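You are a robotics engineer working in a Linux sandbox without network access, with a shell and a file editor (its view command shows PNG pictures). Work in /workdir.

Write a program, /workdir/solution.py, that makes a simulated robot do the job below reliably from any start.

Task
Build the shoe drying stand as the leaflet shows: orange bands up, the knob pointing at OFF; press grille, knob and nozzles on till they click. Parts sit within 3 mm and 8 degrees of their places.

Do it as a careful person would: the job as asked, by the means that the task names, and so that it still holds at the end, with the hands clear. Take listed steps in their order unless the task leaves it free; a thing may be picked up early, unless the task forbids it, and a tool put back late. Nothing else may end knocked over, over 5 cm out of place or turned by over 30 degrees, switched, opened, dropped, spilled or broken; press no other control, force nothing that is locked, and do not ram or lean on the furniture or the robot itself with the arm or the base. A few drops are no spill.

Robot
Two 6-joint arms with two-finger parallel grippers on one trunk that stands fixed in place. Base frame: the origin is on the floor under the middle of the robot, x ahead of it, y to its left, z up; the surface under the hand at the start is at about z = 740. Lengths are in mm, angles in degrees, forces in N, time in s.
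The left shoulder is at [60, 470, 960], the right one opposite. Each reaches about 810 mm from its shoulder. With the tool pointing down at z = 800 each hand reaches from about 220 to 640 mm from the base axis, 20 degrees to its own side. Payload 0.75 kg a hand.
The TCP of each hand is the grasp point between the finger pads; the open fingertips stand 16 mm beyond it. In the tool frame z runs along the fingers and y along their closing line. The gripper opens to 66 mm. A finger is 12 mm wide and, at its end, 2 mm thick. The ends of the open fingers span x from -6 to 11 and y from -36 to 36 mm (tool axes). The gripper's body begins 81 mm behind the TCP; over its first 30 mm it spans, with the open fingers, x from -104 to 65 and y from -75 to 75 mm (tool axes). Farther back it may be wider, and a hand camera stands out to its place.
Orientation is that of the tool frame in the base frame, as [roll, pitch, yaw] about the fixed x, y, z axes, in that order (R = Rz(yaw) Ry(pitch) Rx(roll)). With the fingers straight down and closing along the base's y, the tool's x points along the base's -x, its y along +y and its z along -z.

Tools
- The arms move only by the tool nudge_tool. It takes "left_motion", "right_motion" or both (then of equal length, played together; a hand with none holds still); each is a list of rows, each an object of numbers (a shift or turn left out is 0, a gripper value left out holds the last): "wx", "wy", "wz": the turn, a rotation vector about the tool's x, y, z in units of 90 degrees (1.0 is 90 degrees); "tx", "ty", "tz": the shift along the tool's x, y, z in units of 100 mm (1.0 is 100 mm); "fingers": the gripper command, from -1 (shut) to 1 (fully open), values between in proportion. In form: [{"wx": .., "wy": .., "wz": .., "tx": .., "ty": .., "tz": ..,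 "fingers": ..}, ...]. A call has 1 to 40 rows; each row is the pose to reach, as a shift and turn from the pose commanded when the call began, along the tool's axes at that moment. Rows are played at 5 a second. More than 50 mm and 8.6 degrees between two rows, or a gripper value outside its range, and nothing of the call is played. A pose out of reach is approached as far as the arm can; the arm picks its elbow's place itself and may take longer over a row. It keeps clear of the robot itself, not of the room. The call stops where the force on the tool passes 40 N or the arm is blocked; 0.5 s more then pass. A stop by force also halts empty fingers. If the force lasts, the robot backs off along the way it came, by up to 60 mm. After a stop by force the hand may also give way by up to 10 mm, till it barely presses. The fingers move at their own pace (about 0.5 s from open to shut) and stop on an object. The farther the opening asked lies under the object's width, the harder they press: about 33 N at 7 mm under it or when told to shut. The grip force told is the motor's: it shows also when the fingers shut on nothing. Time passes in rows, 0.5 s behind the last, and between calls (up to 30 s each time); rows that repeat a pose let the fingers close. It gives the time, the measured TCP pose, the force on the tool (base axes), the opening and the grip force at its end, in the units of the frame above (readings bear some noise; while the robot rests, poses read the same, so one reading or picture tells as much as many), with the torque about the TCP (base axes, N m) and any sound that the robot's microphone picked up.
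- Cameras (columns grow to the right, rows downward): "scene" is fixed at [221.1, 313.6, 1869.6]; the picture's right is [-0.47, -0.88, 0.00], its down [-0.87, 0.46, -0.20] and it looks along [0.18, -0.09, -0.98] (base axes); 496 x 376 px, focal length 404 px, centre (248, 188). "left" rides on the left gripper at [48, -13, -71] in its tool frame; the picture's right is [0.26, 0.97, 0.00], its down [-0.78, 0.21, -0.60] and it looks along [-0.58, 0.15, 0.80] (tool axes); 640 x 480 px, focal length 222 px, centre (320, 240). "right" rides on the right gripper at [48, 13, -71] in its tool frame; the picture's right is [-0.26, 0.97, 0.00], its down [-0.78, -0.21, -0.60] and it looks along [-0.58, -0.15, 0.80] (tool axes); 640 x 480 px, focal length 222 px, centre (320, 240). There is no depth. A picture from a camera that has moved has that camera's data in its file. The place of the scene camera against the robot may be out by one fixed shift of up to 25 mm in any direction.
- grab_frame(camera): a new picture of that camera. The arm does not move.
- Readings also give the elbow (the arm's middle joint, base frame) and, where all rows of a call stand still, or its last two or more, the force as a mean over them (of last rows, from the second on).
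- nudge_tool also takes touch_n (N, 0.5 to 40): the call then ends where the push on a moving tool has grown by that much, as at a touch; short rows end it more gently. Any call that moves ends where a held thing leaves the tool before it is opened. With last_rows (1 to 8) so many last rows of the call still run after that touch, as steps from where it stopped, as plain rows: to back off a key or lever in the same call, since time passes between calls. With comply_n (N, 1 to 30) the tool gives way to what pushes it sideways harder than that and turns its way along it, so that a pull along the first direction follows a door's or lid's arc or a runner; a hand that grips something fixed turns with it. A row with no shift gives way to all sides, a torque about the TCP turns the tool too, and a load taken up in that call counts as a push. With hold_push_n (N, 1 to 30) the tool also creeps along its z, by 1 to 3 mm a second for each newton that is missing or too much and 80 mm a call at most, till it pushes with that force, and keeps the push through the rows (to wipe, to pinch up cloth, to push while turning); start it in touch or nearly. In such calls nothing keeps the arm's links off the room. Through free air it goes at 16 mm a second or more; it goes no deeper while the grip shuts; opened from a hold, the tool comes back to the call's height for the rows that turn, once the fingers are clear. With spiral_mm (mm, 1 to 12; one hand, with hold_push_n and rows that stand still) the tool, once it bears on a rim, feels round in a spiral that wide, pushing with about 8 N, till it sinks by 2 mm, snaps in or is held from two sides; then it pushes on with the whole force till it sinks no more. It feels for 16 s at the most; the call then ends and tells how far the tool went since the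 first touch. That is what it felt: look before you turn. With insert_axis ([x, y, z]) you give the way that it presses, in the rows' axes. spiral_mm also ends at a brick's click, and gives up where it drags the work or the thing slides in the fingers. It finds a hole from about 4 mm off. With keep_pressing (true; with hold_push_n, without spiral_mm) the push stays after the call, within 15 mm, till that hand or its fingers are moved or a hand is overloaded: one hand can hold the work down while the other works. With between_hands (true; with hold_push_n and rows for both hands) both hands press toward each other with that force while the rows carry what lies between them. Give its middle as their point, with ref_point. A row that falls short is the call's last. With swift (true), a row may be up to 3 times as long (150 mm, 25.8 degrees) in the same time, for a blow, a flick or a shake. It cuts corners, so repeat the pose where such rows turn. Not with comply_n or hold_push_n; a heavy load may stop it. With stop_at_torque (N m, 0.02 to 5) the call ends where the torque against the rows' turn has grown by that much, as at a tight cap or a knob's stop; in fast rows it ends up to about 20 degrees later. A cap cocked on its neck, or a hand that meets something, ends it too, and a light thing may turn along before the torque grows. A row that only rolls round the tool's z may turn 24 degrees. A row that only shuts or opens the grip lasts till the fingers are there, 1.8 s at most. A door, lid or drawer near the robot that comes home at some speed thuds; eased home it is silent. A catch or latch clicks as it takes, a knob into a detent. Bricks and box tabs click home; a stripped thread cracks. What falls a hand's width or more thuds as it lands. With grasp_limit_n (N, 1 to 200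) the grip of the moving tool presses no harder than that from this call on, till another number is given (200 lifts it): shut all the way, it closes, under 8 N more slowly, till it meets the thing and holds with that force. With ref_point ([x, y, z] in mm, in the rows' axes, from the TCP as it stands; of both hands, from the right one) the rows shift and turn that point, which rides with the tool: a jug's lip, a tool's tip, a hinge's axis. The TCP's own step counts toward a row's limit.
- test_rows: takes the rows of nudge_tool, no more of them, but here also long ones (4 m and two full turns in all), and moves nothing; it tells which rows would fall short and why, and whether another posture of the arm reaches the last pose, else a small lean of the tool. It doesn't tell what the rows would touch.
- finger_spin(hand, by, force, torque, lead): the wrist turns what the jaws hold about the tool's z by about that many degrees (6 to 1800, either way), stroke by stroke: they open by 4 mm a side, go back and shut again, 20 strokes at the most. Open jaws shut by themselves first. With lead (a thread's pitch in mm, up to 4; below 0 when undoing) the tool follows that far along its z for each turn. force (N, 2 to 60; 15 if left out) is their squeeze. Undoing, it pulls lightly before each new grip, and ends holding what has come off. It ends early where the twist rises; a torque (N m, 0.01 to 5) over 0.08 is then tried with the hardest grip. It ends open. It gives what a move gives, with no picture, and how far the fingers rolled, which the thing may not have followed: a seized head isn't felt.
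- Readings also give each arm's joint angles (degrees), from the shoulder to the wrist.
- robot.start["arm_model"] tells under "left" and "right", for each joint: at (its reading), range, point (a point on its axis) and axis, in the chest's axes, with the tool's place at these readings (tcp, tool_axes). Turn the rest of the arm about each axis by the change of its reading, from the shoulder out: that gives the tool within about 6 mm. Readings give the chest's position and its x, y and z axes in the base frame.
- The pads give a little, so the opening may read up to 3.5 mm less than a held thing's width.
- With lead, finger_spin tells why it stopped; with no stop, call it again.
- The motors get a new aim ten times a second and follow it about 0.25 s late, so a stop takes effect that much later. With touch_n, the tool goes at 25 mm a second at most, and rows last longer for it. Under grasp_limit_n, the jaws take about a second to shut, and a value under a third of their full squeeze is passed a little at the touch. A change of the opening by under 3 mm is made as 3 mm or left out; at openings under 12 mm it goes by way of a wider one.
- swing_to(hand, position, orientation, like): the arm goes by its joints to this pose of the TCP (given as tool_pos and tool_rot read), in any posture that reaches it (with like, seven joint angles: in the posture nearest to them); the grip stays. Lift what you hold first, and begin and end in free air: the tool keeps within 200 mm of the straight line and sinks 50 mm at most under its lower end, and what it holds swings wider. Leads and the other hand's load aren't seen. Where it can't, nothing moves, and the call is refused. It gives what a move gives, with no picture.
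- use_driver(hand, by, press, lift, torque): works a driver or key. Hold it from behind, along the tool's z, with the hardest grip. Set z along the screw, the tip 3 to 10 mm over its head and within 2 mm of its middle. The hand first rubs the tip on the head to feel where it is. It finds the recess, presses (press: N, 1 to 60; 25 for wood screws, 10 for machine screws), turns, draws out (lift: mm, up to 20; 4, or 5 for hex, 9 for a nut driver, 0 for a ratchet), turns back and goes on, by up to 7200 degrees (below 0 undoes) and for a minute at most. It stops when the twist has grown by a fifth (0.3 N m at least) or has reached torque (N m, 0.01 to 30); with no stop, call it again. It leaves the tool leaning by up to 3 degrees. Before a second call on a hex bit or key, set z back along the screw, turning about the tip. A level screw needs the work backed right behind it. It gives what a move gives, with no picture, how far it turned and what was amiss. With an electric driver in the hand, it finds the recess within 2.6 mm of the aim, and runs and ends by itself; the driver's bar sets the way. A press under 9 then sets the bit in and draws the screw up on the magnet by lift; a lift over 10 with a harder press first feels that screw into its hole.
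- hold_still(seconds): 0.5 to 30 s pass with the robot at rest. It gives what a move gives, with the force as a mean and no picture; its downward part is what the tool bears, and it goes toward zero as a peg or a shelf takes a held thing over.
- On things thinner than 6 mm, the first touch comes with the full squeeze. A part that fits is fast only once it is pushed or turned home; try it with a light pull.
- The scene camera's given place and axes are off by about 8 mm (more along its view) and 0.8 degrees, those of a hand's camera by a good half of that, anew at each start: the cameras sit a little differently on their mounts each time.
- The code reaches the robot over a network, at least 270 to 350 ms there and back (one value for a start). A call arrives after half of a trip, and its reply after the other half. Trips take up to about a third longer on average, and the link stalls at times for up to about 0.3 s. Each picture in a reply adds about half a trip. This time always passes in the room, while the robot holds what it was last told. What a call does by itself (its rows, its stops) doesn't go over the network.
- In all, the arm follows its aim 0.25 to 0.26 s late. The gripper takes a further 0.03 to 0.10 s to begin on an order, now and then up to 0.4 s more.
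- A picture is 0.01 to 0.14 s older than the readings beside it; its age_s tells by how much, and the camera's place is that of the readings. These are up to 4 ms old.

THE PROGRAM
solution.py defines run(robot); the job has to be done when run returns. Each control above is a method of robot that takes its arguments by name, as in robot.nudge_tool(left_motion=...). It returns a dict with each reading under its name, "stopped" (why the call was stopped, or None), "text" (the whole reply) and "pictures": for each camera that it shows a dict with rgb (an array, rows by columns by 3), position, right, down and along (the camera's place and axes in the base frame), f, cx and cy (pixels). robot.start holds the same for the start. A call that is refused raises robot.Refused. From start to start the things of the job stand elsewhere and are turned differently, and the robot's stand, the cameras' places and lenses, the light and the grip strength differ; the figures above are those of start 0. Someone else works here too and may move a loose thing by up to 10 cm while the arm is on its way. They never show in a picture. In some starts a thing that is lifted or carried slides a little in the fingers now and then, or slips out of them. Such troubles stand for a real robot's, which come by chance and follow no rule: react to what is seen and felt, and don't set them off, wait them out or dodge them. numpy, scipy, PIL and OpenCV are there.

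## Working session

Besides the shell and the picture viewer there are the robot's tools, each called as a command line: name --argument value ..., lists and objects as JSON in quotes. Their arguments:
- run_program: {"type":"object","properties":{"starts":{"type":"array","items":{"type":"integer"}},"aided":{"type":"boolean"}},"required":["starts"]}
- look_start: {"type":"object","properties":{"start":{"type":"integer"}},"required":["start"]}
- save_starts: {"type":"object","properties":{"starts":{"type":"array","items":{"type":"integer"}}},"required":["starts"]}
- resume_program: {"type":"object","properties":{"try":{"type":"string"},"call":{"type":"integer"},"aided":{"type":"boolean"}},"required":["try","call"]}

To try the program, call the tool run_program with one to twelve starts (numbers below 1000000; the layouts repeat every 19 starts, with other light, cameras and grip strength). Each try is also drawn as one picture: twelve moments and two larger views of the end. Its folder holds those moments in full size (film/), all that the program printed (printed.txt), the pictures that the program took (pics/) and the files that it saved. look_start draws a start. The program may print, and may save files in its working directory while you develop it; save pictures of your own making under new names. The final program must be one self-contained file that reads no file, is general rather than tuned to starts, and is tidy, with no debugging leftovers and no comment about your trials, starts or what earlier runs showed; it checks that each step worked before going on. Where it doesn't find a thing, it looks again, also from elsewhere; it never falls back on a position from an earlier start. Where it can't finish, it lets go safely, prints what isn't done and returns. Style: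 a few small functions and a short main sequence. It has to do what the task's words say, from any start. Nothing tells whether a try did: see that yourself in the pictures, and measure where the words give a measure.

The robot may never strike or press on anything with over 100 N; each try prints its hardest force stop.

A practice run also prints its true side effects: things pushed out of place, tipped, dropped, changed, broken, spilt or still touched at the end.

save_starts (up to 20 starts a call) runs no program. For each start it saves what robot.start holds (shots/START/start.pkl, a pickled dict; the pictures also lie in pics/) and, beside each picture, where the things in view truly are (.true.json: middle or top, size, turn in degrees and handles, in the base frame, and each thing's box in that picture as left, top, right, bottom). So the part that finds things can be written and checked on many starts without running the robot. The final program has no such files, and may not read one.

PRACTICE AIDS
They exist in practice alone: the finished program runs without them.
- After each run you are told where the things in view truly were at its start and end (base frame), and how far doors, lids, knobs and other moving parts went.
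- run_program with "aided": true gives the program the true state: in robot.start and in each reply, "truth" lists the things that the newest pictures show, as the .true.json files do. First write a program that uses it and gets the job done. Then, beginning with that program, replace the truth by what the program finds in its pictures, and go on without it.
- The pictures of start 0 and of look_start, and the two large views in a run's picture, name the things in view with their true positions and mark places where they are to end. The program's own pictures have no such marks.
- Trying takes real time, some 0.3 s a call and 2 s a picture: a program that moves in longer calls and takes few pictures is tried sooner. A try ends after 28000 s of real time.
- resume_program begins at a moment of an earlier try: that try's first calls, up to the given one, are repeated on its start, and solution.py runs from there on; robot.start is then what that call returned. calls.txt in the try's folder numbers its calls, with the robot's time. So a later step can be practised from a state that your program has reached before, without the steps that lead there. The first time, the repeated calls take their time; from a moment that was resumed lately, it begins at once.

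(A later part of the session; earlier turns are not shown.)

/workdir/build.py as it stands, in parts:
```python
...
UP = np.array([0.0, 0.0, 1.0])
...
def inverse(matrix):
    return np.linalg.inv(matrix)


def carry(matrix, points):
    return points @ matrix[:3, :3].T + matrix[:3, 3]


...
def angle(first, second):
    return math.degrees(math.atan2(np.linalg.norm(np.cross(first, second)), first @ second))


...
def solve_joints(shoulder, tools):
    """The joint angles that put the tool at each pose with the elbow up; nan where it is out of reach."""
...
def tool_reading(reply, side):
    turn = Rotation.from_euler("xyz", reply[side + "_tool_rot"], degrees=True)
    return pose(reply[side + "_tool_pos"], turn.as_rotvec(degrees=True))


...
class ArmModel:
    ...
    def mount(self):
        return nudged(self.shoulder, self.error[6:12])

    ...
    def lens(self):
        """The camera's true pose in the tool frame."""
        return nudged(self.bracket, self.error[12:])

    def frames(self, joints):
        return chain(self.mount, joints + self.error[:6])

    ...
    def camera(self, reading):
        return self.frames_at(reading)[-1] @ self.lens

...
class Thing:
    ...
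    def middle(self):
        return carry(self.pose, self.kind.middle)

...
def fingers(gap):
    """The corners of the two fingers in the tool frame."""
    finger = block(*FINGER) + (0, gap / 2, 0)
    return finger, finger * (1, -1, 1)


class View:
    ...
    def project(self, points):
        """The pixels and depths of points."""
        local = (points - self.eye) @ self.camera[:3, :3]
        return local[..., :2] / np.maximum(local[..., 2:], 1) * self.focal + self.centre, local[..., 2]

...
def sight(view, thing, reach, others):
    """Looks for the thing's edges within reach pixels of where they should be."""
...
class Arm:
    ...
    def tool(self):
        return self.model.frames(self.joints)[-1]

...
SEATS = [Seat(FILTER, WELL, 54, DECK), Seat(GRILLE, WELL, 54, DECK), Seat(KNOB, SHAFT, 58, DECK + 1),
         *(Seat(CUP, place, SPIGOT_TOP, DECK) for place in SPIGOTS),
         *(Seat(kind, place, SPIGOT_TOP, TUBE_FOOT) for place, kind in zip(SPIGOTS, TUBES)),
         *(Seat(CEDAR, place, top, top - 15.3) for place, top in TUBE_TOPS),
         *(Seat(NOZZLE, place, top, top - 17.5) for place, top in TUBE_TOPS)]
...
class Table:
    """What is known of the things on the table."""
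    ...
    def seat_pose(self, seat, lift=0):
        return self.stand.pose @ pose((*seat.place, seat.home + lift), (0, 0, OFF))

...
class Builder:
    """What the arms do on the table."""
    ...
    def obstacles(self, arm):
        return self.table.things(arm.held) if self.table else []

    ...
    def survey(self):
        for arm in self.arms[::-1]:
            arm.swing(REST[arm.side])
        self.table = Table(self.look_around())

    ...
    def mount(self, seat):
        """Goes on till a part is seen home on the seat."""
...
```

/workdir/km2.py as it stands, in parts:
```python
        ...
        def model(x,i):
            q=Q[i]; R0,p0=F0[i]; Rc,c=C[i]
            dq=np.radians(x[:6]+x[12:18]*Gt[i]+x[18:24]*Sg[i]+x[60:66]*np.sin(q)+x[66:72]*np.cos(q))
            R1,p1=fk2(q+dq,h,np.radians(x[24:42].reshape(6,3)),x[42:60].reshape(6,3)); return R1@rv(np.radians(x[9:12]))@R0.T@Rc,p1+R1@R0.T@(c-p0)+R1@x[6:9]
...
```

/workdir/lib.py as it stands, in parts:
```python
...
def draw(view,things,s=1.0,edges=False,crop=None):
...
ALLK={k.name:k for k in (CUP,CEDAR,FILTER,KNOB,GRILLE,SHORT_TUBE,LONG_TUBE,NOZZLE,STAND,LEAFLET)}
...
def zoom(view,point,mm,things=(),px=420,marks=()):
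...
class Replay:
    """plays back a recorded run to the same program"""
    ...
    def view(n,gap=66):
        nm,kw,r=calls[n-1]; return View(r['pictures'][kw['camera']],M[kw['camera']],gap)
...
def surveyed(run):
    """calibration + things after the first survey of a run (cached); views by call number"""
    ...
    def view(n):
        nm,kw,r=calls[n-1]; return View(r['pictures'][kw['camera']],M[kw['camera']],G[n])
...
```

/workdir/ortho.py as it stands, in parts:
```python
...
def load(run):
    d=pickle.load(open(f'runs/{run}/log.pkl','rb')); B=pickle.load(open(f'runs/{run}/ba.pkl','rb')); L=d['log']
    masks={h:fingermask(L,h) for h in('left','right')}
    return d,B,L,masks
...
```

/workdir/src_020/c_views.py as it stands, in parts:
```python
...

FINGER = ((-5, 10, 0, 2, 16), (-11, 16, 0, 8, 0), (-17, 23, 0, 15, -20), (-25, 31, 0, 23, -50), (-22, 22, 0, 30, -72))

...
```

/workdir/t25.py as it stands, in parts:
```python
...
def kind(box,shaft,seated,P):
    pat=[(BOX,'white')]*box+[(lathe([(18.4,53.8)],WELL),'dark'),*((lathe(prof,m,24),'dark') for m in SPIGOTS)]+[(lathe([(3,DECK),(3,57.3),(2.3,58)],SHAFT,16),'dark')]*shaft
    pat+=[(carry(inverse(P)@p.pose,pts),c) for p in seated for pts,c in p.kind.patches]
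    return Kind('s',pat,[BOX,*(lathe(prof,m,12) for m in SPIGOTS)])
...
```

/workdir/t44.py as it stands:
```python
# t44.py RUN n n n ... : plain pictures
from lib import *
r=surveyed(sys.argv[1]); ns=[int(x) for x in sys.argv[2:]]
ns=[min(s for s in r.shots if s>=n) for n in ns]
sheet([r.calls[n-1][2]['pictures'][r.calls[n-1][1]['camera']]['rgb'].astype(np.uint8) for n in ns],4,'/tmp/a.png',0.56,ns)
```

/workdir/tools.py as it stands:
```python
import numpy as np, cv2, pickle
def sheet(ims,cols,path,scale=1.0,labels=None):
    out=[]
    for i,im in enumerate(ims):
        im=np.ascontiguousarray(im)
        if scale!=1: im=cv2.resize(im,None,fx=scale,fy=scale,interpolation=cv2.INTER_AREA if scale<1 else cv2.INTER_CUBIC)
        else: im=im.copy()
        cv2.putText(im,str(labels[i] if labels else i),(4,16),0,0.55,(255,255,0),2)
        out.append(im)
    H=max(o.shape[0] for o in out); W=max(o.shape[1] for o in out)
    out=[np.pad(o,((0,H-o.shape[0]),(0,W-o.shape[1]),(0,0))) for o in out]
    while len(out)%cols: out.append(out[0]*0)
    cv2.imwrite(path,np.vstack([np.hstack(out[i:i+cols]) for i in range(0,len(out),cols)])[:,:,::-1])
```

View /tmp/a.png

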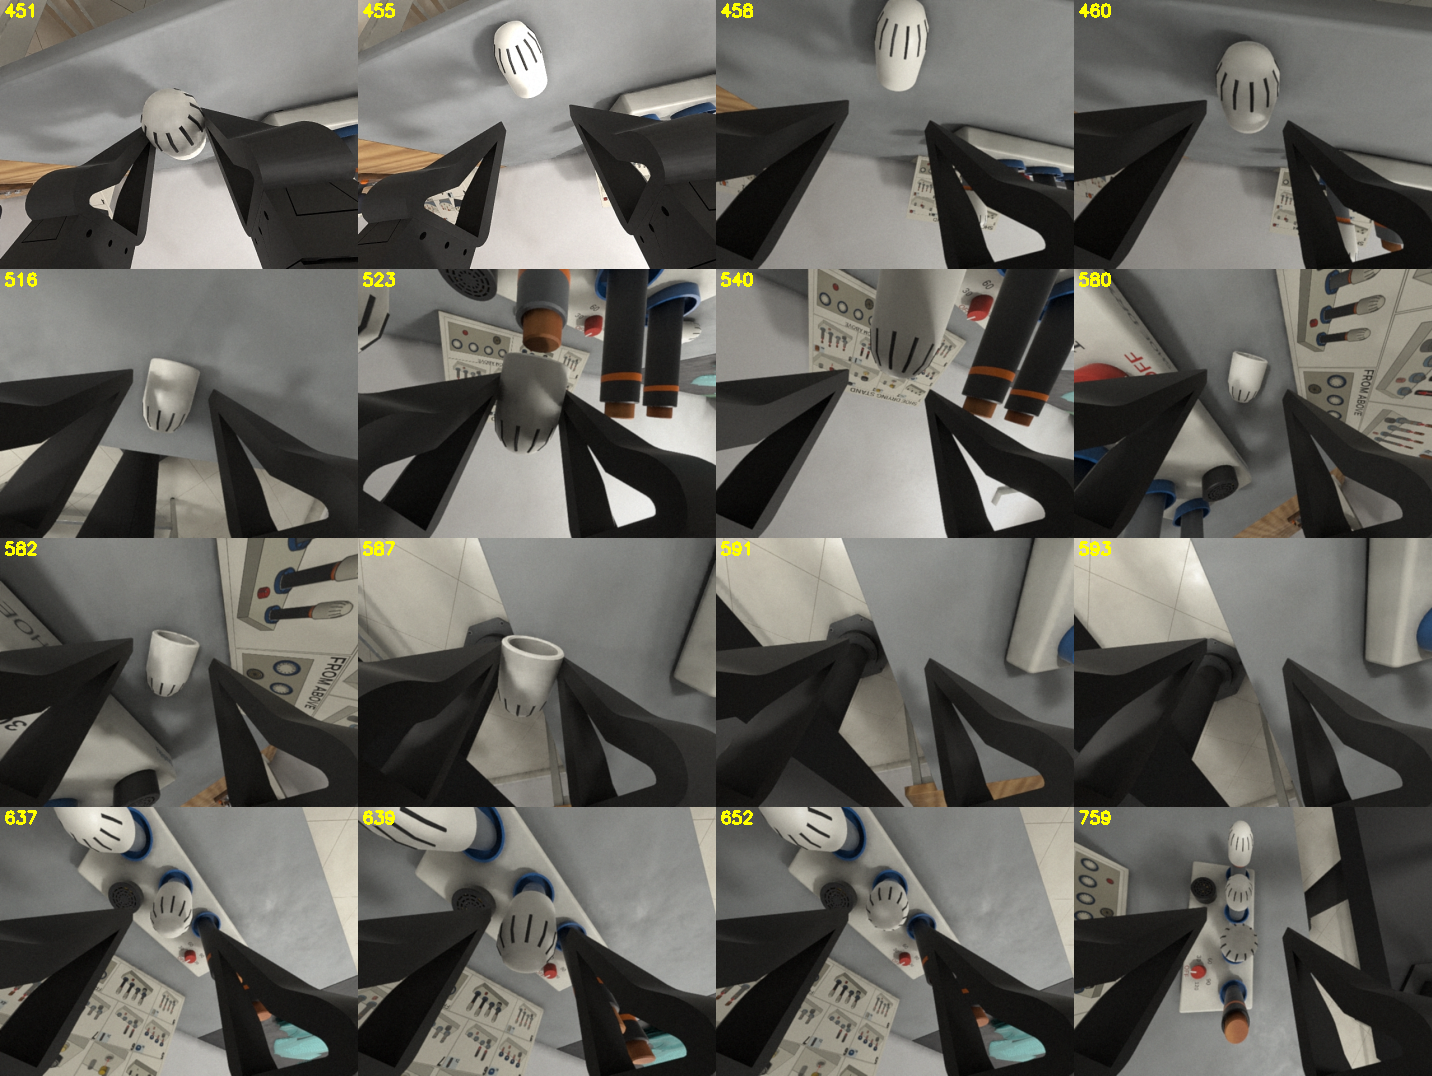

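```bash
cd /workdir; cat > t45.py <<'EOF'
from lib import *
r=surveyed('020_start29')
for t in r.things: print(t.kind.name,t.middle[:2].round(),end='; ')
print()
for n in (587,588,589,590): print(n,r.calls[n-1][0],r.calls[n-1][2].get('left_tool_pos'))
a=r.models['left']; print(a.frames(solve_joints(a.shoulder,tool_reading(r.calls[588][2],'left')))[-1][:3,3])
EOF
python t45.py; sed 's/np.float64//g' runs/020_start19/log.txt | awk '$1>=315 && $1<=660' | grep -v "closed\|base again" | cut -c1-190
```

```text
base [544. 271.]; leaflet [764. 320.]; drip cup [395. 104.]; drip cup [471. 614.]; drip cup [346. 678.]; drip cup [411.  -8.]; cedar insert [665. 131.]; cedar insert [ 309. -134.]; cedar insert [594. 503.]; cedar insert [680. 475.]; filter [335. 238.]; knob [456. 519.]; long tube [583. 668.]; long tube [410. -94.]; nozzle [ 607. -179.]; nozzle [561. 569.]; nozzle [ 411. -190.]; nozzle [683. 291.]; short tube [663. -22.]; short tube [675. 194.]; grille [539.  37.]; 
587 grab_frame None
588 nudge_tool [305.1, 178.4, 774.1]
589 nudge_tool [305.6, 178.5, 773.3]
590 nudge_tool [305.5, 179.0, 843.7]
[307.11 192.93 770.82]
316 t733 tilt 0 0.00 10.90
318 t740 in hand [-0.37 -1.65  0.06] [-0.14  0.5   0.66] 0.57 0 0
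318 t740 stand [-0.07 -0.04 -0.38] 0.52
321 t748 HOOK cedar insert 0 [-3.4 -1.   4.6] [ 2.6 -0.7  0.3] [-0.6  1.1 -1.1] FAIL
322 t750 tilt 0 0.00 11.64
324 t752 in hand [-0.09 -0.3  -0.03] [ 0.06 -0.05  0.44] 0.57 0 0
324 t752 stand [0.6  0.34 0.31] 0.53
327 t760 HOOK cedar insert 0 [-2.1  1.   4.6] [ 3.4  0.9 -0.1] [-0.6 -0.7 -1.2] FAIL
328 t761 tilt 0 0.00 12.13
330 t763 in hand [ 0.06  0.53 -0.02] [ 0.01 -0.34  0.02] 0.57 0 0
330 t763 stand [ 0.02  0.04 -0.13] 0.52
333 t771 HOOK cedar insert 1.30 [-3.3  0.5  5.5] [ 2.5  2.6 -0.1] [-1.3  0.9 -1.1] FAIL
334 t773 tilt 0 0.00 12.11
336 t775 in hand [-0.48  0.2   0.07] [-0.32  0.56 -0.71] 0.57 0 0
336 t775 stand [-0.   -0.27  0.33] 0.52
339 t783 HOOK cedar insert -1.30 [-3.9 -1.1  6.2] [ 2.5 -2.2  0.5] [-0.6 -2.6 -0.3] FAIL
340 t784 tilt 0 0.00 11.34
342 t786 in hand [ 0.14  0.05 -0.02] [ 0.19 -0.4   0.5 ] 0.57 0 0
342 t786 stand [-0.04  0.1  -0.08] 0.53
345 t794 HOOK cedar insert 2.40 [-3.2  2.9  5.9] [2.5 2.9 0.9] [-0.5  2.3 -1.2] FAIL
346 t796 tilt 0 0.00 11.90
348 t798 in hand [-0.08 -0.23  0.03] [-0.14  0.09  0.23] 0.57 0 0
348 t798 stand [ 0.13  0.04 -0.12] 0.52
351 t806 HOOK cedar insert -2.40 [-3.3 -0.9  5.6] [ 2.1 -3.3  0.2] [-0.6 -4.4 -1.3] FAIL
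352 t808 tilt 0 0.00 12.05
354 t810 in hand [-0.02 -0.21  0.03] [0.21 0.05 0.02] 0.57 0 0
354 t810 stand [0.03 0.13 0.07] 0.52
357 t818 HOOK cedar insert 0 [-3.2 -0.1  6.6] [ 2.6  0.9 -0. ] [-0.6 -0.3 -1.6] FAIL
358 t820 TROUBLE the cedar insert does not go in
361 t828 in hand [ 0.33  0.74 -0.04] [ 0.92 -0.54  1.03] 0.59 0 0
365 t834 rests [-0.11 -0.69  0.18] 0.71
406 t952 stand [-0.66 -0.11 -0.33] 0.71
406 t952 ===== cedar insert left True 0.84 12.00 12.00
409 t968 refit [ 0.   -0.23  0.29] 0.67
411 t971 refit [ 0.    0.14 -0.05] 0.73
413 t974 tilt 0 0.00 12.05
415 t983 in hand [ 0.07  0.38 -0.03] [ 0.87 -0.03  0.27] 0.43 6 25
415 t983 stand [ 0.03 -0.16  0.28] 0.48
418 t991 HOOK cedar insert 0 [-3.9 -0.9  7.3] [ 2.8 -1.  -0. ] [ 1.   0.3 -6.9] IN
419 t993 down -0.06
421 t997 pressed 5 False -0.05
424 t1000 on seat [0.57 0.55 0.55 0.28 0.28] [0.31 0.94 0.35]
424 t1000 ===== nozzle left True 0.90 45.00 45.00
427 t1014 refit [-1.    0.12 -2.77] 0.79
430 t1018 refit [ 0.9  -0.44  0.08] 0.80
432 t1022 tilt -20 0.88 5.22
434 t1031 in hand [-0.16 29.01  0.5 ] [-0.27 -0.01  3.72] 0.27 6 25
434 t1031 stand [-0.01 -0.7   0.26] 0.51
437 t1045 HOOK nozzle 0 [6.2 0.3 5.8] [-7.  -1.3 -0.6] [-0.9 -0.7 -6. ] IN
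438 t1047 down 10.87
440 t1050 pressed 16 False 10.19
442 t1054 pressed 22 False 4.18
444 t1058 pressed 27 False 3.76
446 t1062 pressed 32 False 1.83
448 t1066 pressed 32 False -0.92
451 t1069 on seat [0.22 0.27 0.31 0.64 0.66 0.45] [ 3.33 15.22  1.87]
451 t1069 ===== nozzle left True 2.10 42.00 48.00
453 t1077 refit [ 2.78  0.19 -0.1 ] 0.77
455 t1080 refit [-0.44  0.49  0.38] 0.73
460 t1088 tilt 120 7.74 -1.42
462 t1095 in hand [ -0.39 -22.16  -0.27] [ 4.49  0.46 -1.36] 0.66 6 25
462 t1095 stand [ 0.25 -0.5  -0.34] 0.32
463 t1102    >> left hand out of reach, approached as far as the arm can: row 15 (row 15: joint 5 at its end (1 is at the shoulder); short by 3.0 mm and 2.0 degrees)
463 t1102 TROUBLE the left arm was stopped: out of reach
464 t1103    >> left hand out of reach, approached as far as the arm can: row 3 (row 3: joint 5 at its end (1 is at the shoulder); short by 9.0 mm and 1.0 degrees)
466 t1106    >> left hand out of reach, approached as far as the arm can: row 3 (row 3: joint 5 at its end (1 is at the shoulder); short by 14.0 mm and 1.0 degrees)
469 t1109    >> left hand out of reach, approached as far as the arm can: row 2 (row 2: joint 5 at its end (1 is at the shoulder); short by 19.0 mm and 1.0 degrees)
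470 t1110    >> left hand out of reach, approached as far as the arm can: row 2 (row 2: joint 5 at its end (1 is at the shoulder); short by 26.0 mm and 1.0 degrees)
471 t1112    >> left hand out of reach, approached as far as the arm can: row 2 (row 2: joint 5 at its end (1 is at the shoulder); short by 27.0 mm and 1.0 degrees)
503 t1205 stand [-0.29  1.13  0.11] 0.66
503 t1205 on seat [0.43 0.5  0.5  0.47 0.18 0.19] [0.71 6.89 0.4 ]
503 t1205 ===== nozzle left True 2.24 0.40 0.00
506 t1223 refit [ 0.   -0.08 -0.22] 0.37
506 t1223 TROUBLE the nozzle is not where it was
544 t1334 stand [ 0.02  0.15 -0.18] 0.62
544 t1334 on seat [0.4  0.42 0.41 0.38 0.16 0.1 ] [0.34 6.93 0.79]
544 t1334 search nozzle [(0.39), (0.37), (0.31), (0.29), (0.27), (0.27)] 0
544 t1334 ===== nozzle left True 0.04 0.79 0.00
547 t1365 refit [-0.   -0.21 -0.5 ] 0.20
547 t1365 TROUBLE the nozzle is not where it was
558 t1395    >> heard: thud
588 t1480 stand [-0.08 -0.05  0.29] 0.61
588 t1480 on seat [0.41 0.45 0.41 0.45 0.27 0.12] [0.21 6.71 0.41]
588 t1480 search nozzle [(0.48), (0.38), (0.37), (0.33), (0.31), (0.31)] 0
588 t1480 ===== nozzle left True 0.09 0.41 0.00
591 t1521 refit [ 0.   -0.03  0.22] 0.54
593 t1524 refit [ 0.    0.22 -0.24] 0.72
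596 t1530 down 6.69
597 t1532    >> heard: snap
598 t1533 pressed 16 True 0.24
601 t1537 on seat [ 0.53  0.54  0.49  0.19  0.08 -0.02] [0.46 0.45 1.29]
601 t1537 ===== nozzle left False 5.75 27.00 27.00
603 t1547 refit [ 1.27  0.52 -0.12] 0.56
605 t1550 refit [ 0.56  0.32 -0.36] 0.49
610 t1564 in hand [ 0.01 10.9   0.05] [-3.29  0.22 -1.3 ] 0.77 0 0
611 t1567    >> the left wrist leant on something, up to 4 N
612 t1568    >> the left wrist leant on something, up to 4 N
614 t1570 rests [0.82 0.44 1.1 ] 0.47
614 t1570 ===== nozzle left True 0.93 45.00 45.00
616 t1578 refit [-0.1   0.19  0.62] 0.63
618 t1581 refit [-0.31  0.1  -0.18] 0.59
620 t1585 tilt -180 0.62 5.38
622 t1593 in hand [-0.74  7.61 -1.2 ] [-1.75 -0.05 -1.68] 0.64 6 25
622 t1593 stand [ 0.03 -0.45  0.2 ] 0.56
625 t1605 HOOK nozzle 0 [ 6.6 -1.2  4.4] [-3.9 -0.1  1.7] [ 1.8  0.8 -5.2] IN
626 t1607 down 8.66
627 t1609    >> heard: snap
628 t1611 pressed 16 True 0.07
631 t1614 on seat [0.74 0.74 0.41 0.23 0.12 0.09] [2.4  0.66 0.72]
631 t1614 ===== nozzle left True 2.63 18.00 72.00
633 t1622 refit [ 1.83  0.   -0.01] 0.75
635 t1625 refit [-0.75  0.35 -0.03] 0.72
640 t1633 tilt -180 1.65 4.35
642 t1641 in hand [-0.5  -0.82  0.23] [-1.85 -0.31 -0.29] 0.77 0 0
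642 t1641 stand [ 0.16  0.74 -0.56] 0.36
645 t1650 HOOK nozzle 0 [6.8 0.  4.2] [-6.   0.6 -1.9] [ 1.7  0.3 -5.6] IN
646 t1652 down 10.73
648 t1656    >> heard: snap
648 t1656 pressed 16 True -1.51
651 t1659 on seat [0.49 0.46 0.38 0.33 0.15 0.1 ] [1.21 0.39 0.86]
651 t1659 ===== nozzle right True 1.84 18.00 72.00
654 t1671 refit [ 0.09 -0.22  0.25] 0.75
656 t1674 refit [-0.1   0.05  0.14] 0.74
660 t1681 tilt 0 1.59 5.81
```

```bash
cd /workdir; rm -f /tmp/a.png; python t44.py 020_start19 318 415 427 430 434 451 453 455 462 506 547 591 593 603 605 610; sed -n '552,560p' runs/020_start19/calls.txt
```

```text
552 1376.4 s nudge_tool
553 1376.6 s grab_frame
554 1380.4 s nudge_tool
555 1380.7 s grab_frame
556 1387.1 s nudge_tool
557 1387.5 s grab_frame
558 1395.3 s nudge_tool
559 1395.6 s grab_frame
560 1402.6 s nudge_tool
```

View /tmp/a.png

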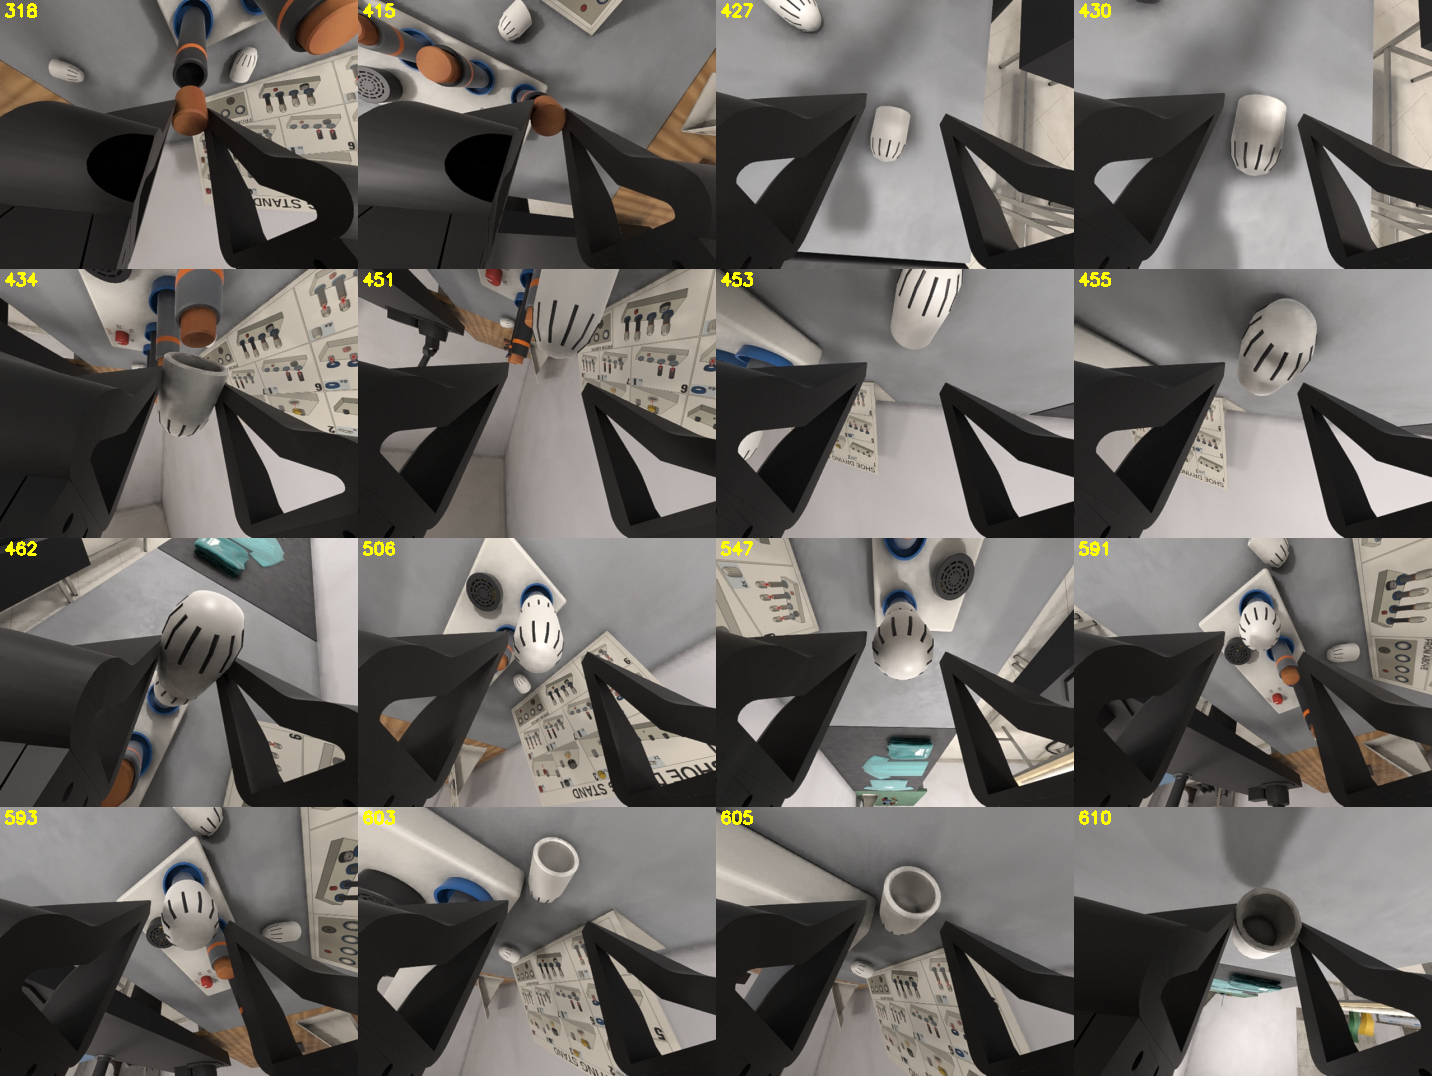

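```bash
cd /workdir
python - <<'EOF'
import pickle
s=pickle.load(open('/workdir/shots/0/start.pkl','rb'))
print(s['arm_model']['left']['range'])
EOF
cat > t46.py <<'EOF'
# replay to a call number; draws overlays at given calls:  t46.py RUN n n n
from lib import *
import build as B
run=sys.argv[1]; ns=[int(x) for x in sys.argv[2:]]; rep=Replay(run); ims=[]; lab=[]
old=B.Table.refit_stand
def refit(self,views,seat,*a):
    old(self,views,seat,*a)
    arm=next((x for x in b.arms if x.held),None)
    if arm and rep.n in ns:
        v=views[0]; p=self.seat_pose(seat,seat.mouth-seat.home+14)[:3,3]; T=[arm.held,*self.seated.values()]
        ims.extend([zoom(v,p,45,(),px=480),zoom(v,p,45,T,px=480)]); lab.extend([rep.n]*2)
        print(rep.n,'lean',angle(-arm.tool[:3,2],UP),'ray',(p-v.eye)/np.linalg.norm(p-v.eye),'grip',carry(arm.grip,arm.held.kind.middle))
    if rep.n>=max(ns): raise KeyboardInterrupt
B.Table.refit_stand=refit
b=B.Builder(rep); b.survey()
try:
    for s in SEATS: b.mount(s)
except BaseException as e: print('end',rep.n,repr(e)[:80])
sheet(ims,2,'/tmp/a.png',labels=lab)
EOF
rm -f /tmp/a.png; time SRC=src_020 python t46.py 020_start19 318 354
```

```text
[[-175.0, 175.0], [-104.0, 70.0], [0.0, 0.0], [2.0, 178.0], [-175.0, 175.0], [-105.0, 126.0], [-175.0, 175.0]]
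318 lean 22.185318161647952 ray [ 0.54 -0.28 -0.79] grip [ 2.93  0.62 18.6 ]
354 lean 20.394174194018056 ray [ 0.54 -0.26 -0.8 ] grip [ 2.96  0.69 19.08]
end 354 KeyboardInterrupt()
real	0m58.515s
user	0m54.777s
sys	0m2.804s
```

View /tmp/a.png

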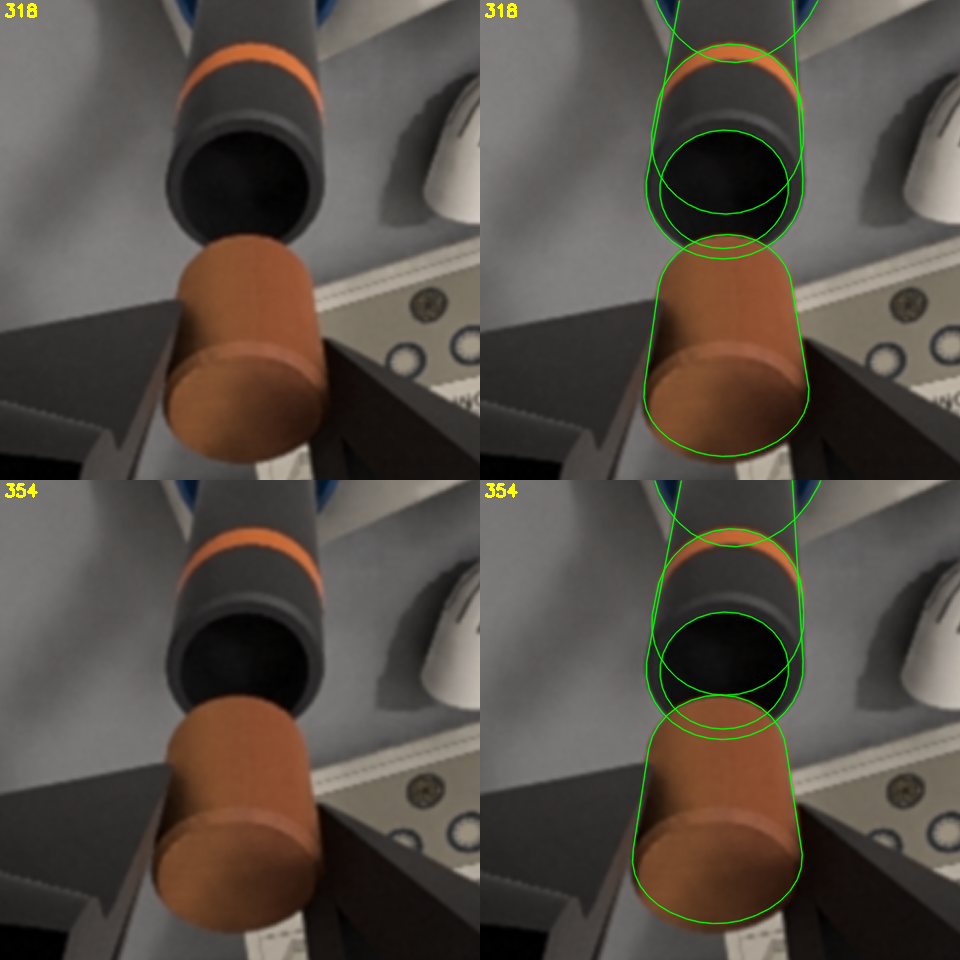

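```bash
cd /workdir; cat > t47.py <<'EOF'
# replay whole run, store in-hand cases (picture, gap, tool, grip before/after, calibration, things) for offline work
from lib import *
import build as B
run=sys.argv[1]; rep=Replay(run); out=[]
old=B.Builder.measure_grip
def mg(self,arm):
    g0=arm.grip; v=old(self,arm)
    out.append(dict(n=rep.n,side=arm.side,gap=arm.gap,tool=arm.tool,g0=g0,g1=arm.grip,kind=arm.held.kind.name,things=[(t.kind.name,t.pose) for t in self.obstacles(arm)]))
    return v
B.Builder.measure_grip=mg
b=B.Builder(rep); b.survey()
try:
    for s in SEATS: b.mount(s)
except BaseException as e: print('end',rep.n,repr(e)[:80])
pickle.dump(out,open('/workdir/worlds/hand_%s.pkl'%run,'wb')); print(run,len(out),rep.n,len(rep.calls))
EOF
(for k in 19 26 35; do SRC=src_020 python t47.py 020_start$k; done > o1.txt 2>&1 &) ; sleep 3; for k in 22 29; do SRC=src_020 timeout 560 python t47.py 020_start$k; done; cat o1.txt
```

```text
Trying again: the drip cup is not where it was.
020_start22 22 478 479
Trying again: the drip cup is not where it was.
Trying again: the left arm was stopped: stopped in row 15 (left hand): the held thing left the tool; the commanded pose is now the measured one.
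Trying again: the nozzle is not where it was.
Trying again: the nozzle is not where it was.
Trying again: the nozzle is not where it was.
Trying again: no nozzle is in sight.
Trying again: no nozzle is in sight.
Trying again: no nozzle is in sight.
Trying again: no nozzle is in sight.
Trying again: no nozzle is in sight.
Trying again: no nozzle is in sight.
Trying again: no nozzle is in sight.
Trying again: no nozzle is in sight.
end 1120 Trouble('a nozzle could not be fitted')
020_start29 23 1120 1121
Trying again: the cedar insert does not go in.
Trying again: the left arm was stopped: out of reach.
Trying again: the nozzle is not where it was.
Trying again: the nozzle is not where it was.
020_start19 30 673 674
020_start26 23 452 453
020_start35 22 446 447
```

```bash
cd /workdir; cat >> lib.py <<'EOF'
def hand_cases(runs,kinds=None):
    for run in runs:
        r=surveyed(run)
        for c in pickle.load(open('/workdir/worlds/hand_%s.pkl'%run,'rb')):
            if kinds and ALLK[c['kind']] not in kinds: continue
            c=dict(c,run=run,view=r.view(c['n']),K=ALLK[c['kind']],T=[Thing(ALLK[n],P) for n,P in c['things']],model=r.models[c['side']]); yield c
def zoom2(view,part,others,mm,px=300,reach=3):
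    p=part.middle; im=zoom(view,p,mm,[part],px=px)
    u,z=view.project(p); r=mm*view.focal/z; s=px/(2*r); pt=lambda U:(((U-u)*s+px/2)*16).astype(np.int32)
    cs=cv2.findContours(view.clear,cv2.RETR_LIST,cv2.CHAIN_APPROX_NONE)[0]
    cv2.polylines(im,[pt(c[:,0].astype(float)) for c in cs],True,(255,0,255),1,cv2.LINE_AA,4)
    S=sight(view,part,reach,others)
    if S:
        for q in pt(S.pixels): cv2.circle(im,tuple(map(int,q)),22,(255,255,0),-1,cv2.LINE_AA,4)
    return im
R20=['020_start%d'%k for k in (19,22,26,29,35)]
EOF
cat > t48.py <<'EOF'
from lib import *
ims=[];lab=[];last=None
for c in hand_cases(R20,[ALLK[sys.argv[1]]]):
    if last is not None and np.abs(c['tool']-last).max()<12: continue
    last=c['tool']; part=Thing(c['K'],c['tool']@c['g1']); ims.append(zoom2(c['view'],part,c['T'],c['K'].size*1.35,290)); lab.append('%s %d'%(c['run'][-2:],c['n']))
sheet(ims[:20],5,'/tmp/a.png',labels=lab)
EOF
rm -f /tmp/a.png; python t48.py "cedar insert"
```

```text
(no output)
```

View /tmp/a.png

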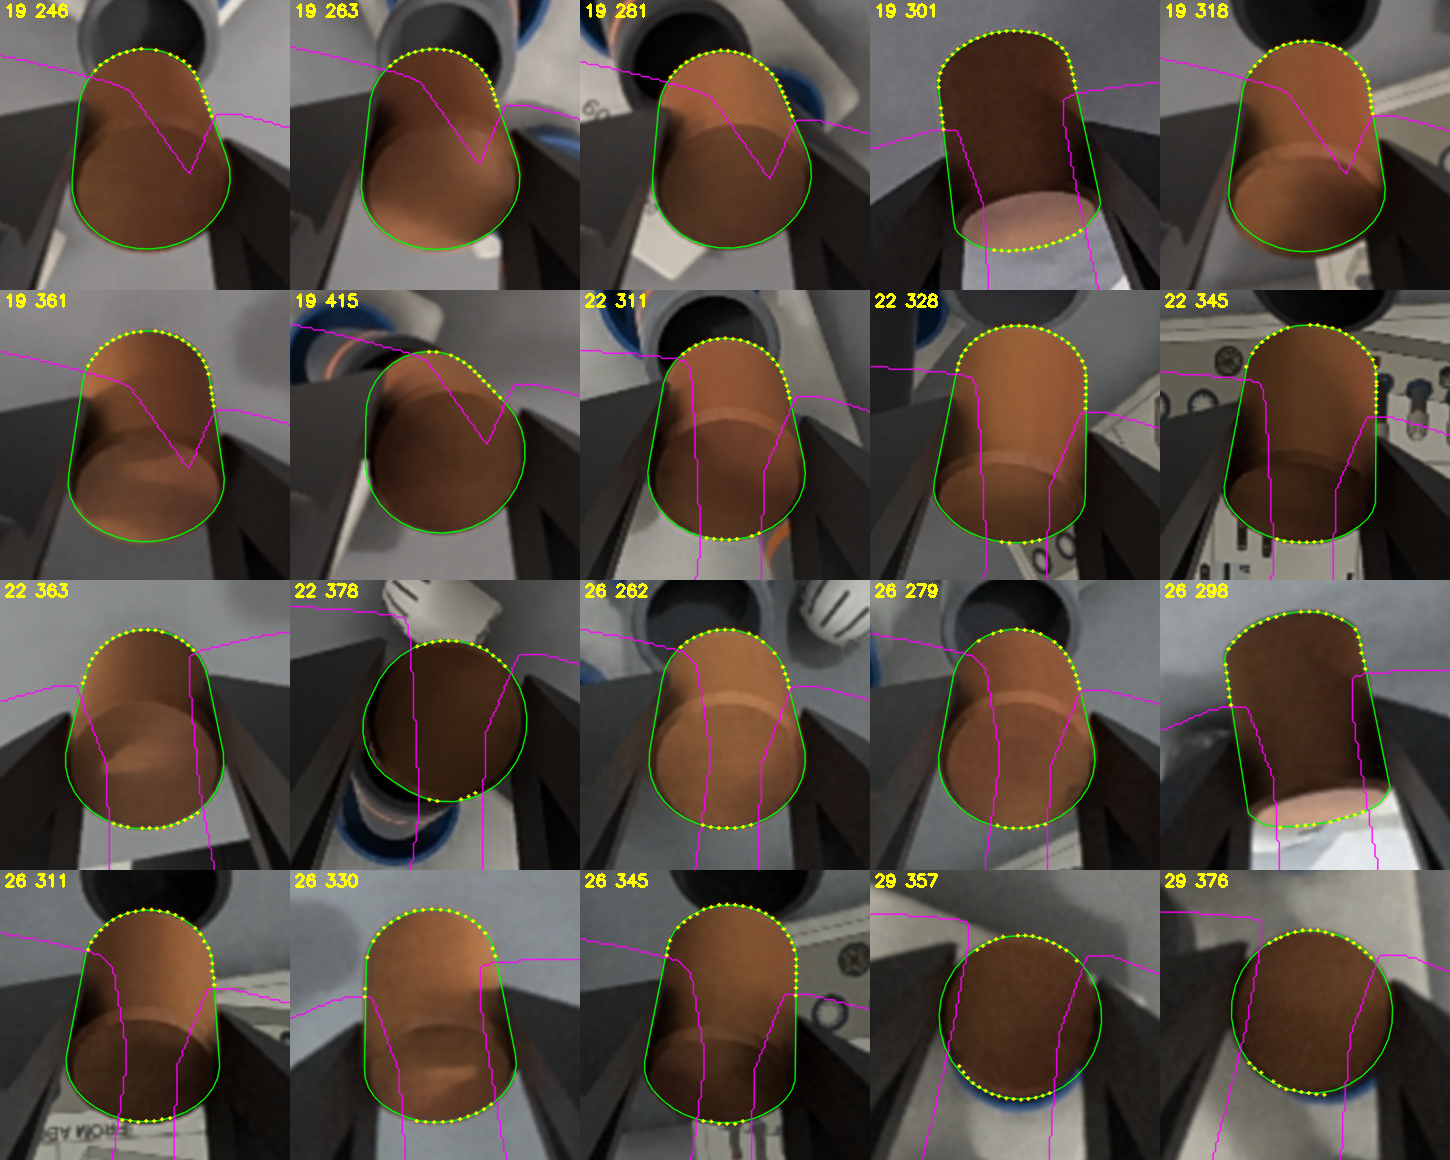

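```bash
cd /workdir; cat > t49.py <<'EOF'
from lib import *
ims=[]
for run in R20:
    r=surveyed(run); print(run,[(s,m.lens[:3,3].round(1),m.bracket[:3,3].round(1)) for s,m in r.models.items()])
for run,n in (('020_start19',318),('020_start22',328),('020_start19',301),('020_start29',357)):
    r=surveyed(run); v=r.view(n); im=draw(v,[],1.1); print(v.gap)
    for f in fingers(v.gap+2.2):
        U,z=v.project(carry(v.camera@inverse(v.model.lens),f))
        for u in U[z>3]: cv2.circle(im,tuple(map(int,u*1.1)),3,(0,255,0),-1)
    ims.append(im)
sheet(ims,2,'/tmp/a.png')
EOF
rm -f /tmp/a.png; python t49.py
```

```text
020_start19 [('left', array([ 40.1, -17.2, -65.4]), array([ 48. , -12.6, -70.9])), ('right', array([ 46.8,   8.1, -70.8]), array([ 47.7,  12.5, -71.1]))]
020_start22 [('left', array([ 46.3, -14. , -68.9]), array([ 48.2, -13.2, -71.2])), ('right', array([ 41.2,  11.7, -66.1]), array([ 48.2,  12.6, -71.1]))]
020_start26 [('left', array([ 45.1, -14.2, -76.3]), array([ 48.6, -12.9, -71. ])), ('right', array([ 54.3,  11.9, -79.3]), array([ 48.4,  12.6, -70.7]))]
020_start29 [('left', array([ 46.1,  -6.8, -63. ]), array([ 47.9, -12.5, -70.9])), ('right', array([ 52.9,  14.3, -75.7]), array([ 48.3,  13. , -71.1]))]
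020_start35 [('left', array([ 48.8, -16.8, -68.3]), array([ 47.9, -12.9, -70.9])), ('right', array([ 48.2,  12. , -69.7]), array([ 47.9,  12.4, -70.7]))]
22.4
22.4
22.4
22.6
```

View /tmp/a.png

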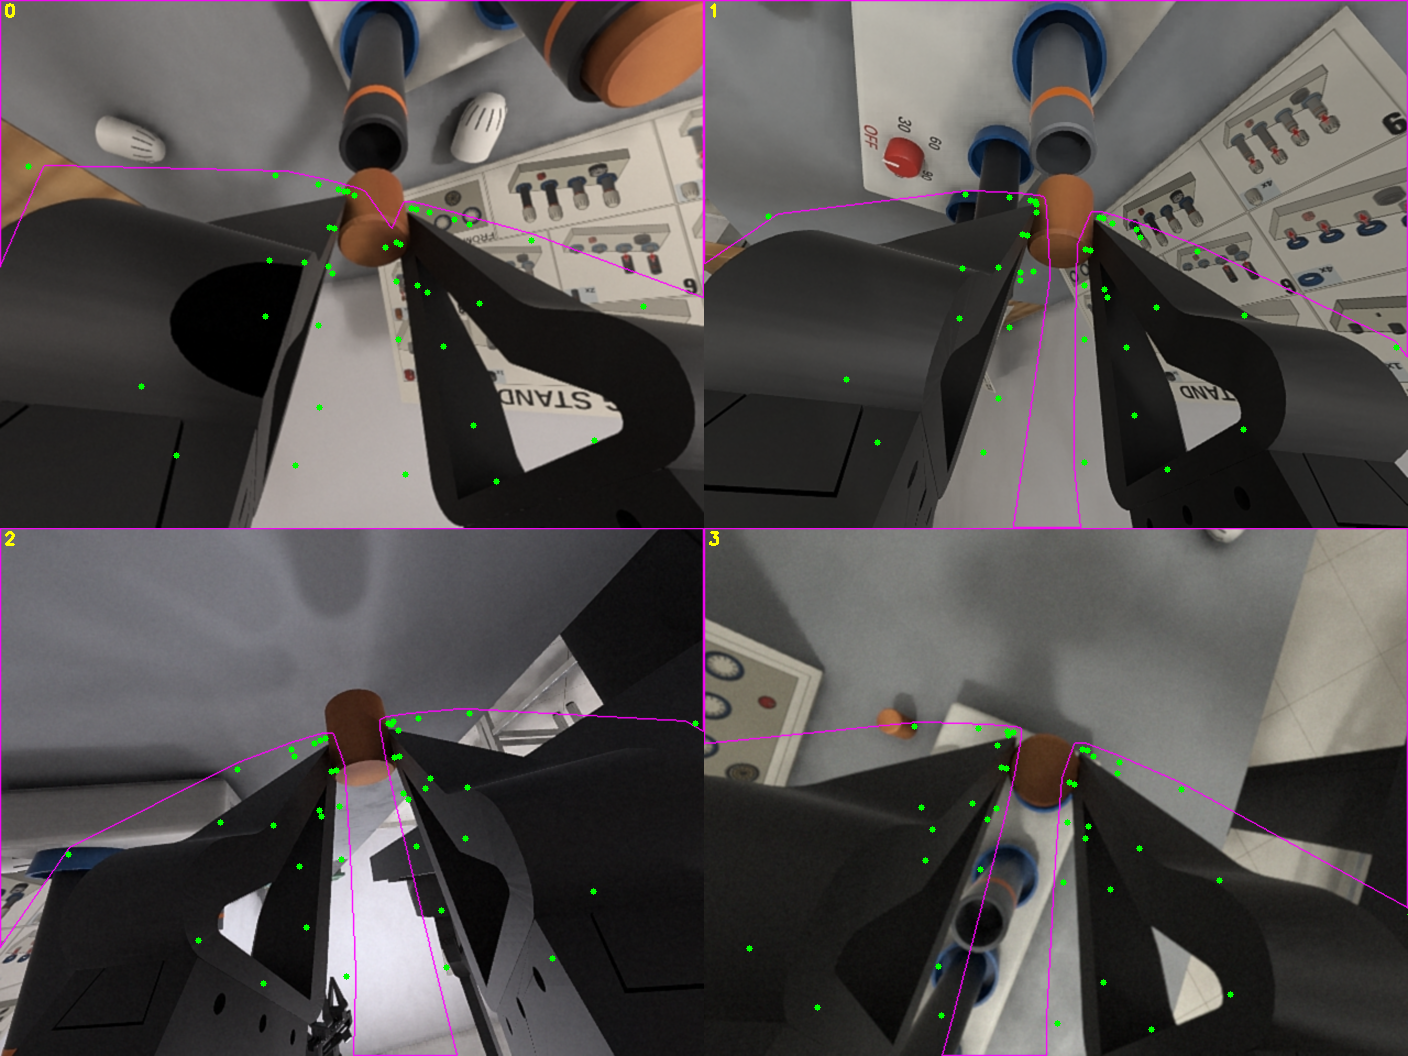

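```bash
cd /workdir; for d in runs/020_* runs/016_*; do echo $d; awk '/===== knob/{f=1} /===== drip/{f=0} f' $d/log.txt | grep "refit\|in hand\|on seat\|=====\|rests" | cut -c1-100; done | head -70
```

```text
runs/020_start19
77 t223 ===== knob left True 0.01 0.00 0.00
79 t231 refit [ 0.73  0.36 -0.06] 0.75
81 t234 refit [ 0.64 -0.12  0.09] 0.80
86 t243 in hand [-0.19  0.13  0.7 ] [-0.03  0.58 -0.55] 0.56 0 0
97 t265 on seat [0.7  0.69 0.31 0.28] [ 0.46 -0.51  0.83]
runs/020_start22
77 t220 ===== knob left True 0.41 21.00 21.00
79 t227 refit [ 1.52 -0.01 -0.09] 0.73
82 t231 refit [ 0.28 -0.21 -0.13] 0.76
87 t247 in hand [ 0.05 -0.1  -0.02] [ 0.37  0.37 -0.68] 0.57 0 0
98 t269 on seat [0.7  0.67 0.67 0.55] [ 0.42 -0.52  0.5 ]
runs/020_start26
79 t212 ===== knob left True 0.13 12.00 12.00
81 t220 refit [-1.21 -0.53  0.51] 0.73
83 t223 refit [-1.23 -0.16 -0.28] 0.77
87 t232 in hand [ 0.24  0.05 -0.21] [ 0.23  0.34 -1.05] 0.56 0 0
100 t258 on seat [0.66 0.68 0.64 0.29] [0.91 2.73 1.76]
runs/020_start28
79 t216 ===== knob right False 9.38 51.00 51.00
82 t234 refit [ 1.75 -0.05 -0.19] 0.74
85 t238 refit [ 3.71 -0.03 -0.04] 0.76
92 t250 in hand [-0.26 -0.37  1.2 ] [ 0.3   0.35 -1.77] 0.74 0 0
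96 t257 rests [-4.05 -0.74  2.98] 0.76
96 t257 ===== knob left True 0.00 0.00 0.00
99 t274 refit [-1.61  0.38 -0.54] 0.74
101 t276 refit [0.22 0.12 0.18] 0.79
105 t287 in hand [ 0.21  3.74 -1.08] [-0.55 -0.25 -0.41] 0.63 0 0
114 t307 on seat [0.7  0.72 0.41 0.27] [0.98 2.56 1.76]
runs/020_start29
77 t220 ===== knob left True 0.00 0.00 0.00
79 t227 refit [ 2.23  0.41 -0.53] 0.75
81 t229 refit [ 0.55 -0.13 -0.41] 0.76
85 t237 in hand [-1.13  1.26  0.89] [-0.36  0.47  1.34] 0.71 0 0
96 t260 on seat [0.7  0.68 0.26 0.21] [ 0.39 -0.3   2.29]
runs/020_start35
78 t221 ===== knob left True 0.38 21.00 21.00
80 t232 refit [-2.33 -0.04  0.06] 0.72
82 t234 refit [-0.03  0.03  0.04] 0.78
88 t250 in hand [ 0.1  -0.33 -0.02] [ 0.02  0.07 -1.18] 0.63 0 0
97 t268 on seat [0.69 0.67 0.61 0.46] [ 1.09 -0.82  5.4 ]
runs/016_start21
77 t218 ===== knob left True 2.11 21.00 21.00
79 t225 refit [ 0.92 -0.67  0.04] 0.76
81 t228 refit [ 1.19 -0.   -0.33] 0.74
87 t241 in hand [ 0.26  1.32 -0.03] [ 0.34 -0.34 -0.83] 0.60 0 0
93 t255 in hand [ 0.24  0.27 -0.75] [-0.27  0.06 -0.57] 0.60 0 0
99 t269 in hand [ 0.15 -0.07  0.32] [ 0.23  0.51 -0.06] 0.61 0 0
105 t283 in hand [ 0.15  0.16 -0.44] [-0.44  0.06  0.54] 0.60 0 0
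114 t302 on seat [0.73 0.49 0.18 0.17] [ 0.52 -0.42  1.71]
runs/016_start24
84 t226 ===== knob left True 0.00 0.00 0.00
86 t231 refit [-0.04  0.12  0.3 ] 0.71
88 t234 refit [-0.2   0.05 -0.04] 0.73
93 t242 in hand [ 0.32  2.26 -0.75] [-0.15  0.73  2.79] 0.56 0 0
104 t265 on seat [0.66 0.66 0.47 0.26] [ 0.27 -1.15  1.15]
runs/016_start25
81 t232 ===== knob left True 0.00 0.00 0.00
83 t236 refit [-0.7  -0.48  0.3 ] 0.73
85 t239 refit [-0.7 -0.1 -0.2] 0.74
89 t248 in hand [-0.13  1.73  0.14] [-0.95  0.61  1.1 ] 0.58 0 0
100 t270 on seat [0.67 0.67 0.33 0.27] [ 0.44 -0.32  1.17]
runs/016_start27
99 t254 ===== knob left True 0.50 21.00 21.00
101 t263 refit [-1.16 -0.07 -0.14] 0.79
103 t266 refit [ 1.33  0.1  -0.22] 0.80
107 t275 in hand [-0.34  0.68  1.14] [-0.05  0.1  -0.93] 0.73 0 0
124 t308 on seat [0.74 0.29 0.26 0.13] [ 1.51 -0.13  2.52]
```

```bash
cd /workdir; python - <<'EOF'
s=open('src/c_views.py').read()
s=s.replace("FINGER = ((-5, 10, 0, 2, 16), (-11, 16, 0, 8, 0), (-17, 23, 0, 15, -20), (-25, 31, 0, 23, -50), (-22, 22, 0, 30, -72))","FINGER = ((-5, 10, 0, 2, 16), (-11, 16, 1.5, 8, 0), (-17, 23, 3.5, 15, -20), (-25, 31, 6.5, 23, -50), (-22, 22, 8, 30, -72))")
open('src/c_views.py','w').write(s)
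EOF
sed -i 's/for f in fingers(v.gap+2.2)/for f in fingers(v.gap)/; s/^for run in R20:/for run in ():/' t49.py; sed -i "s/(('020_start19',318),('020_start22',328),('020_start19',301),('020_start29',357))/(('020_start19',318),('020_start22',328),('020_start19',622),('020_start29',455))/" t49.py; rm -f /tmp/a.png; python t49.py
```

```text
22.4
22.4
38.3
57.1
```

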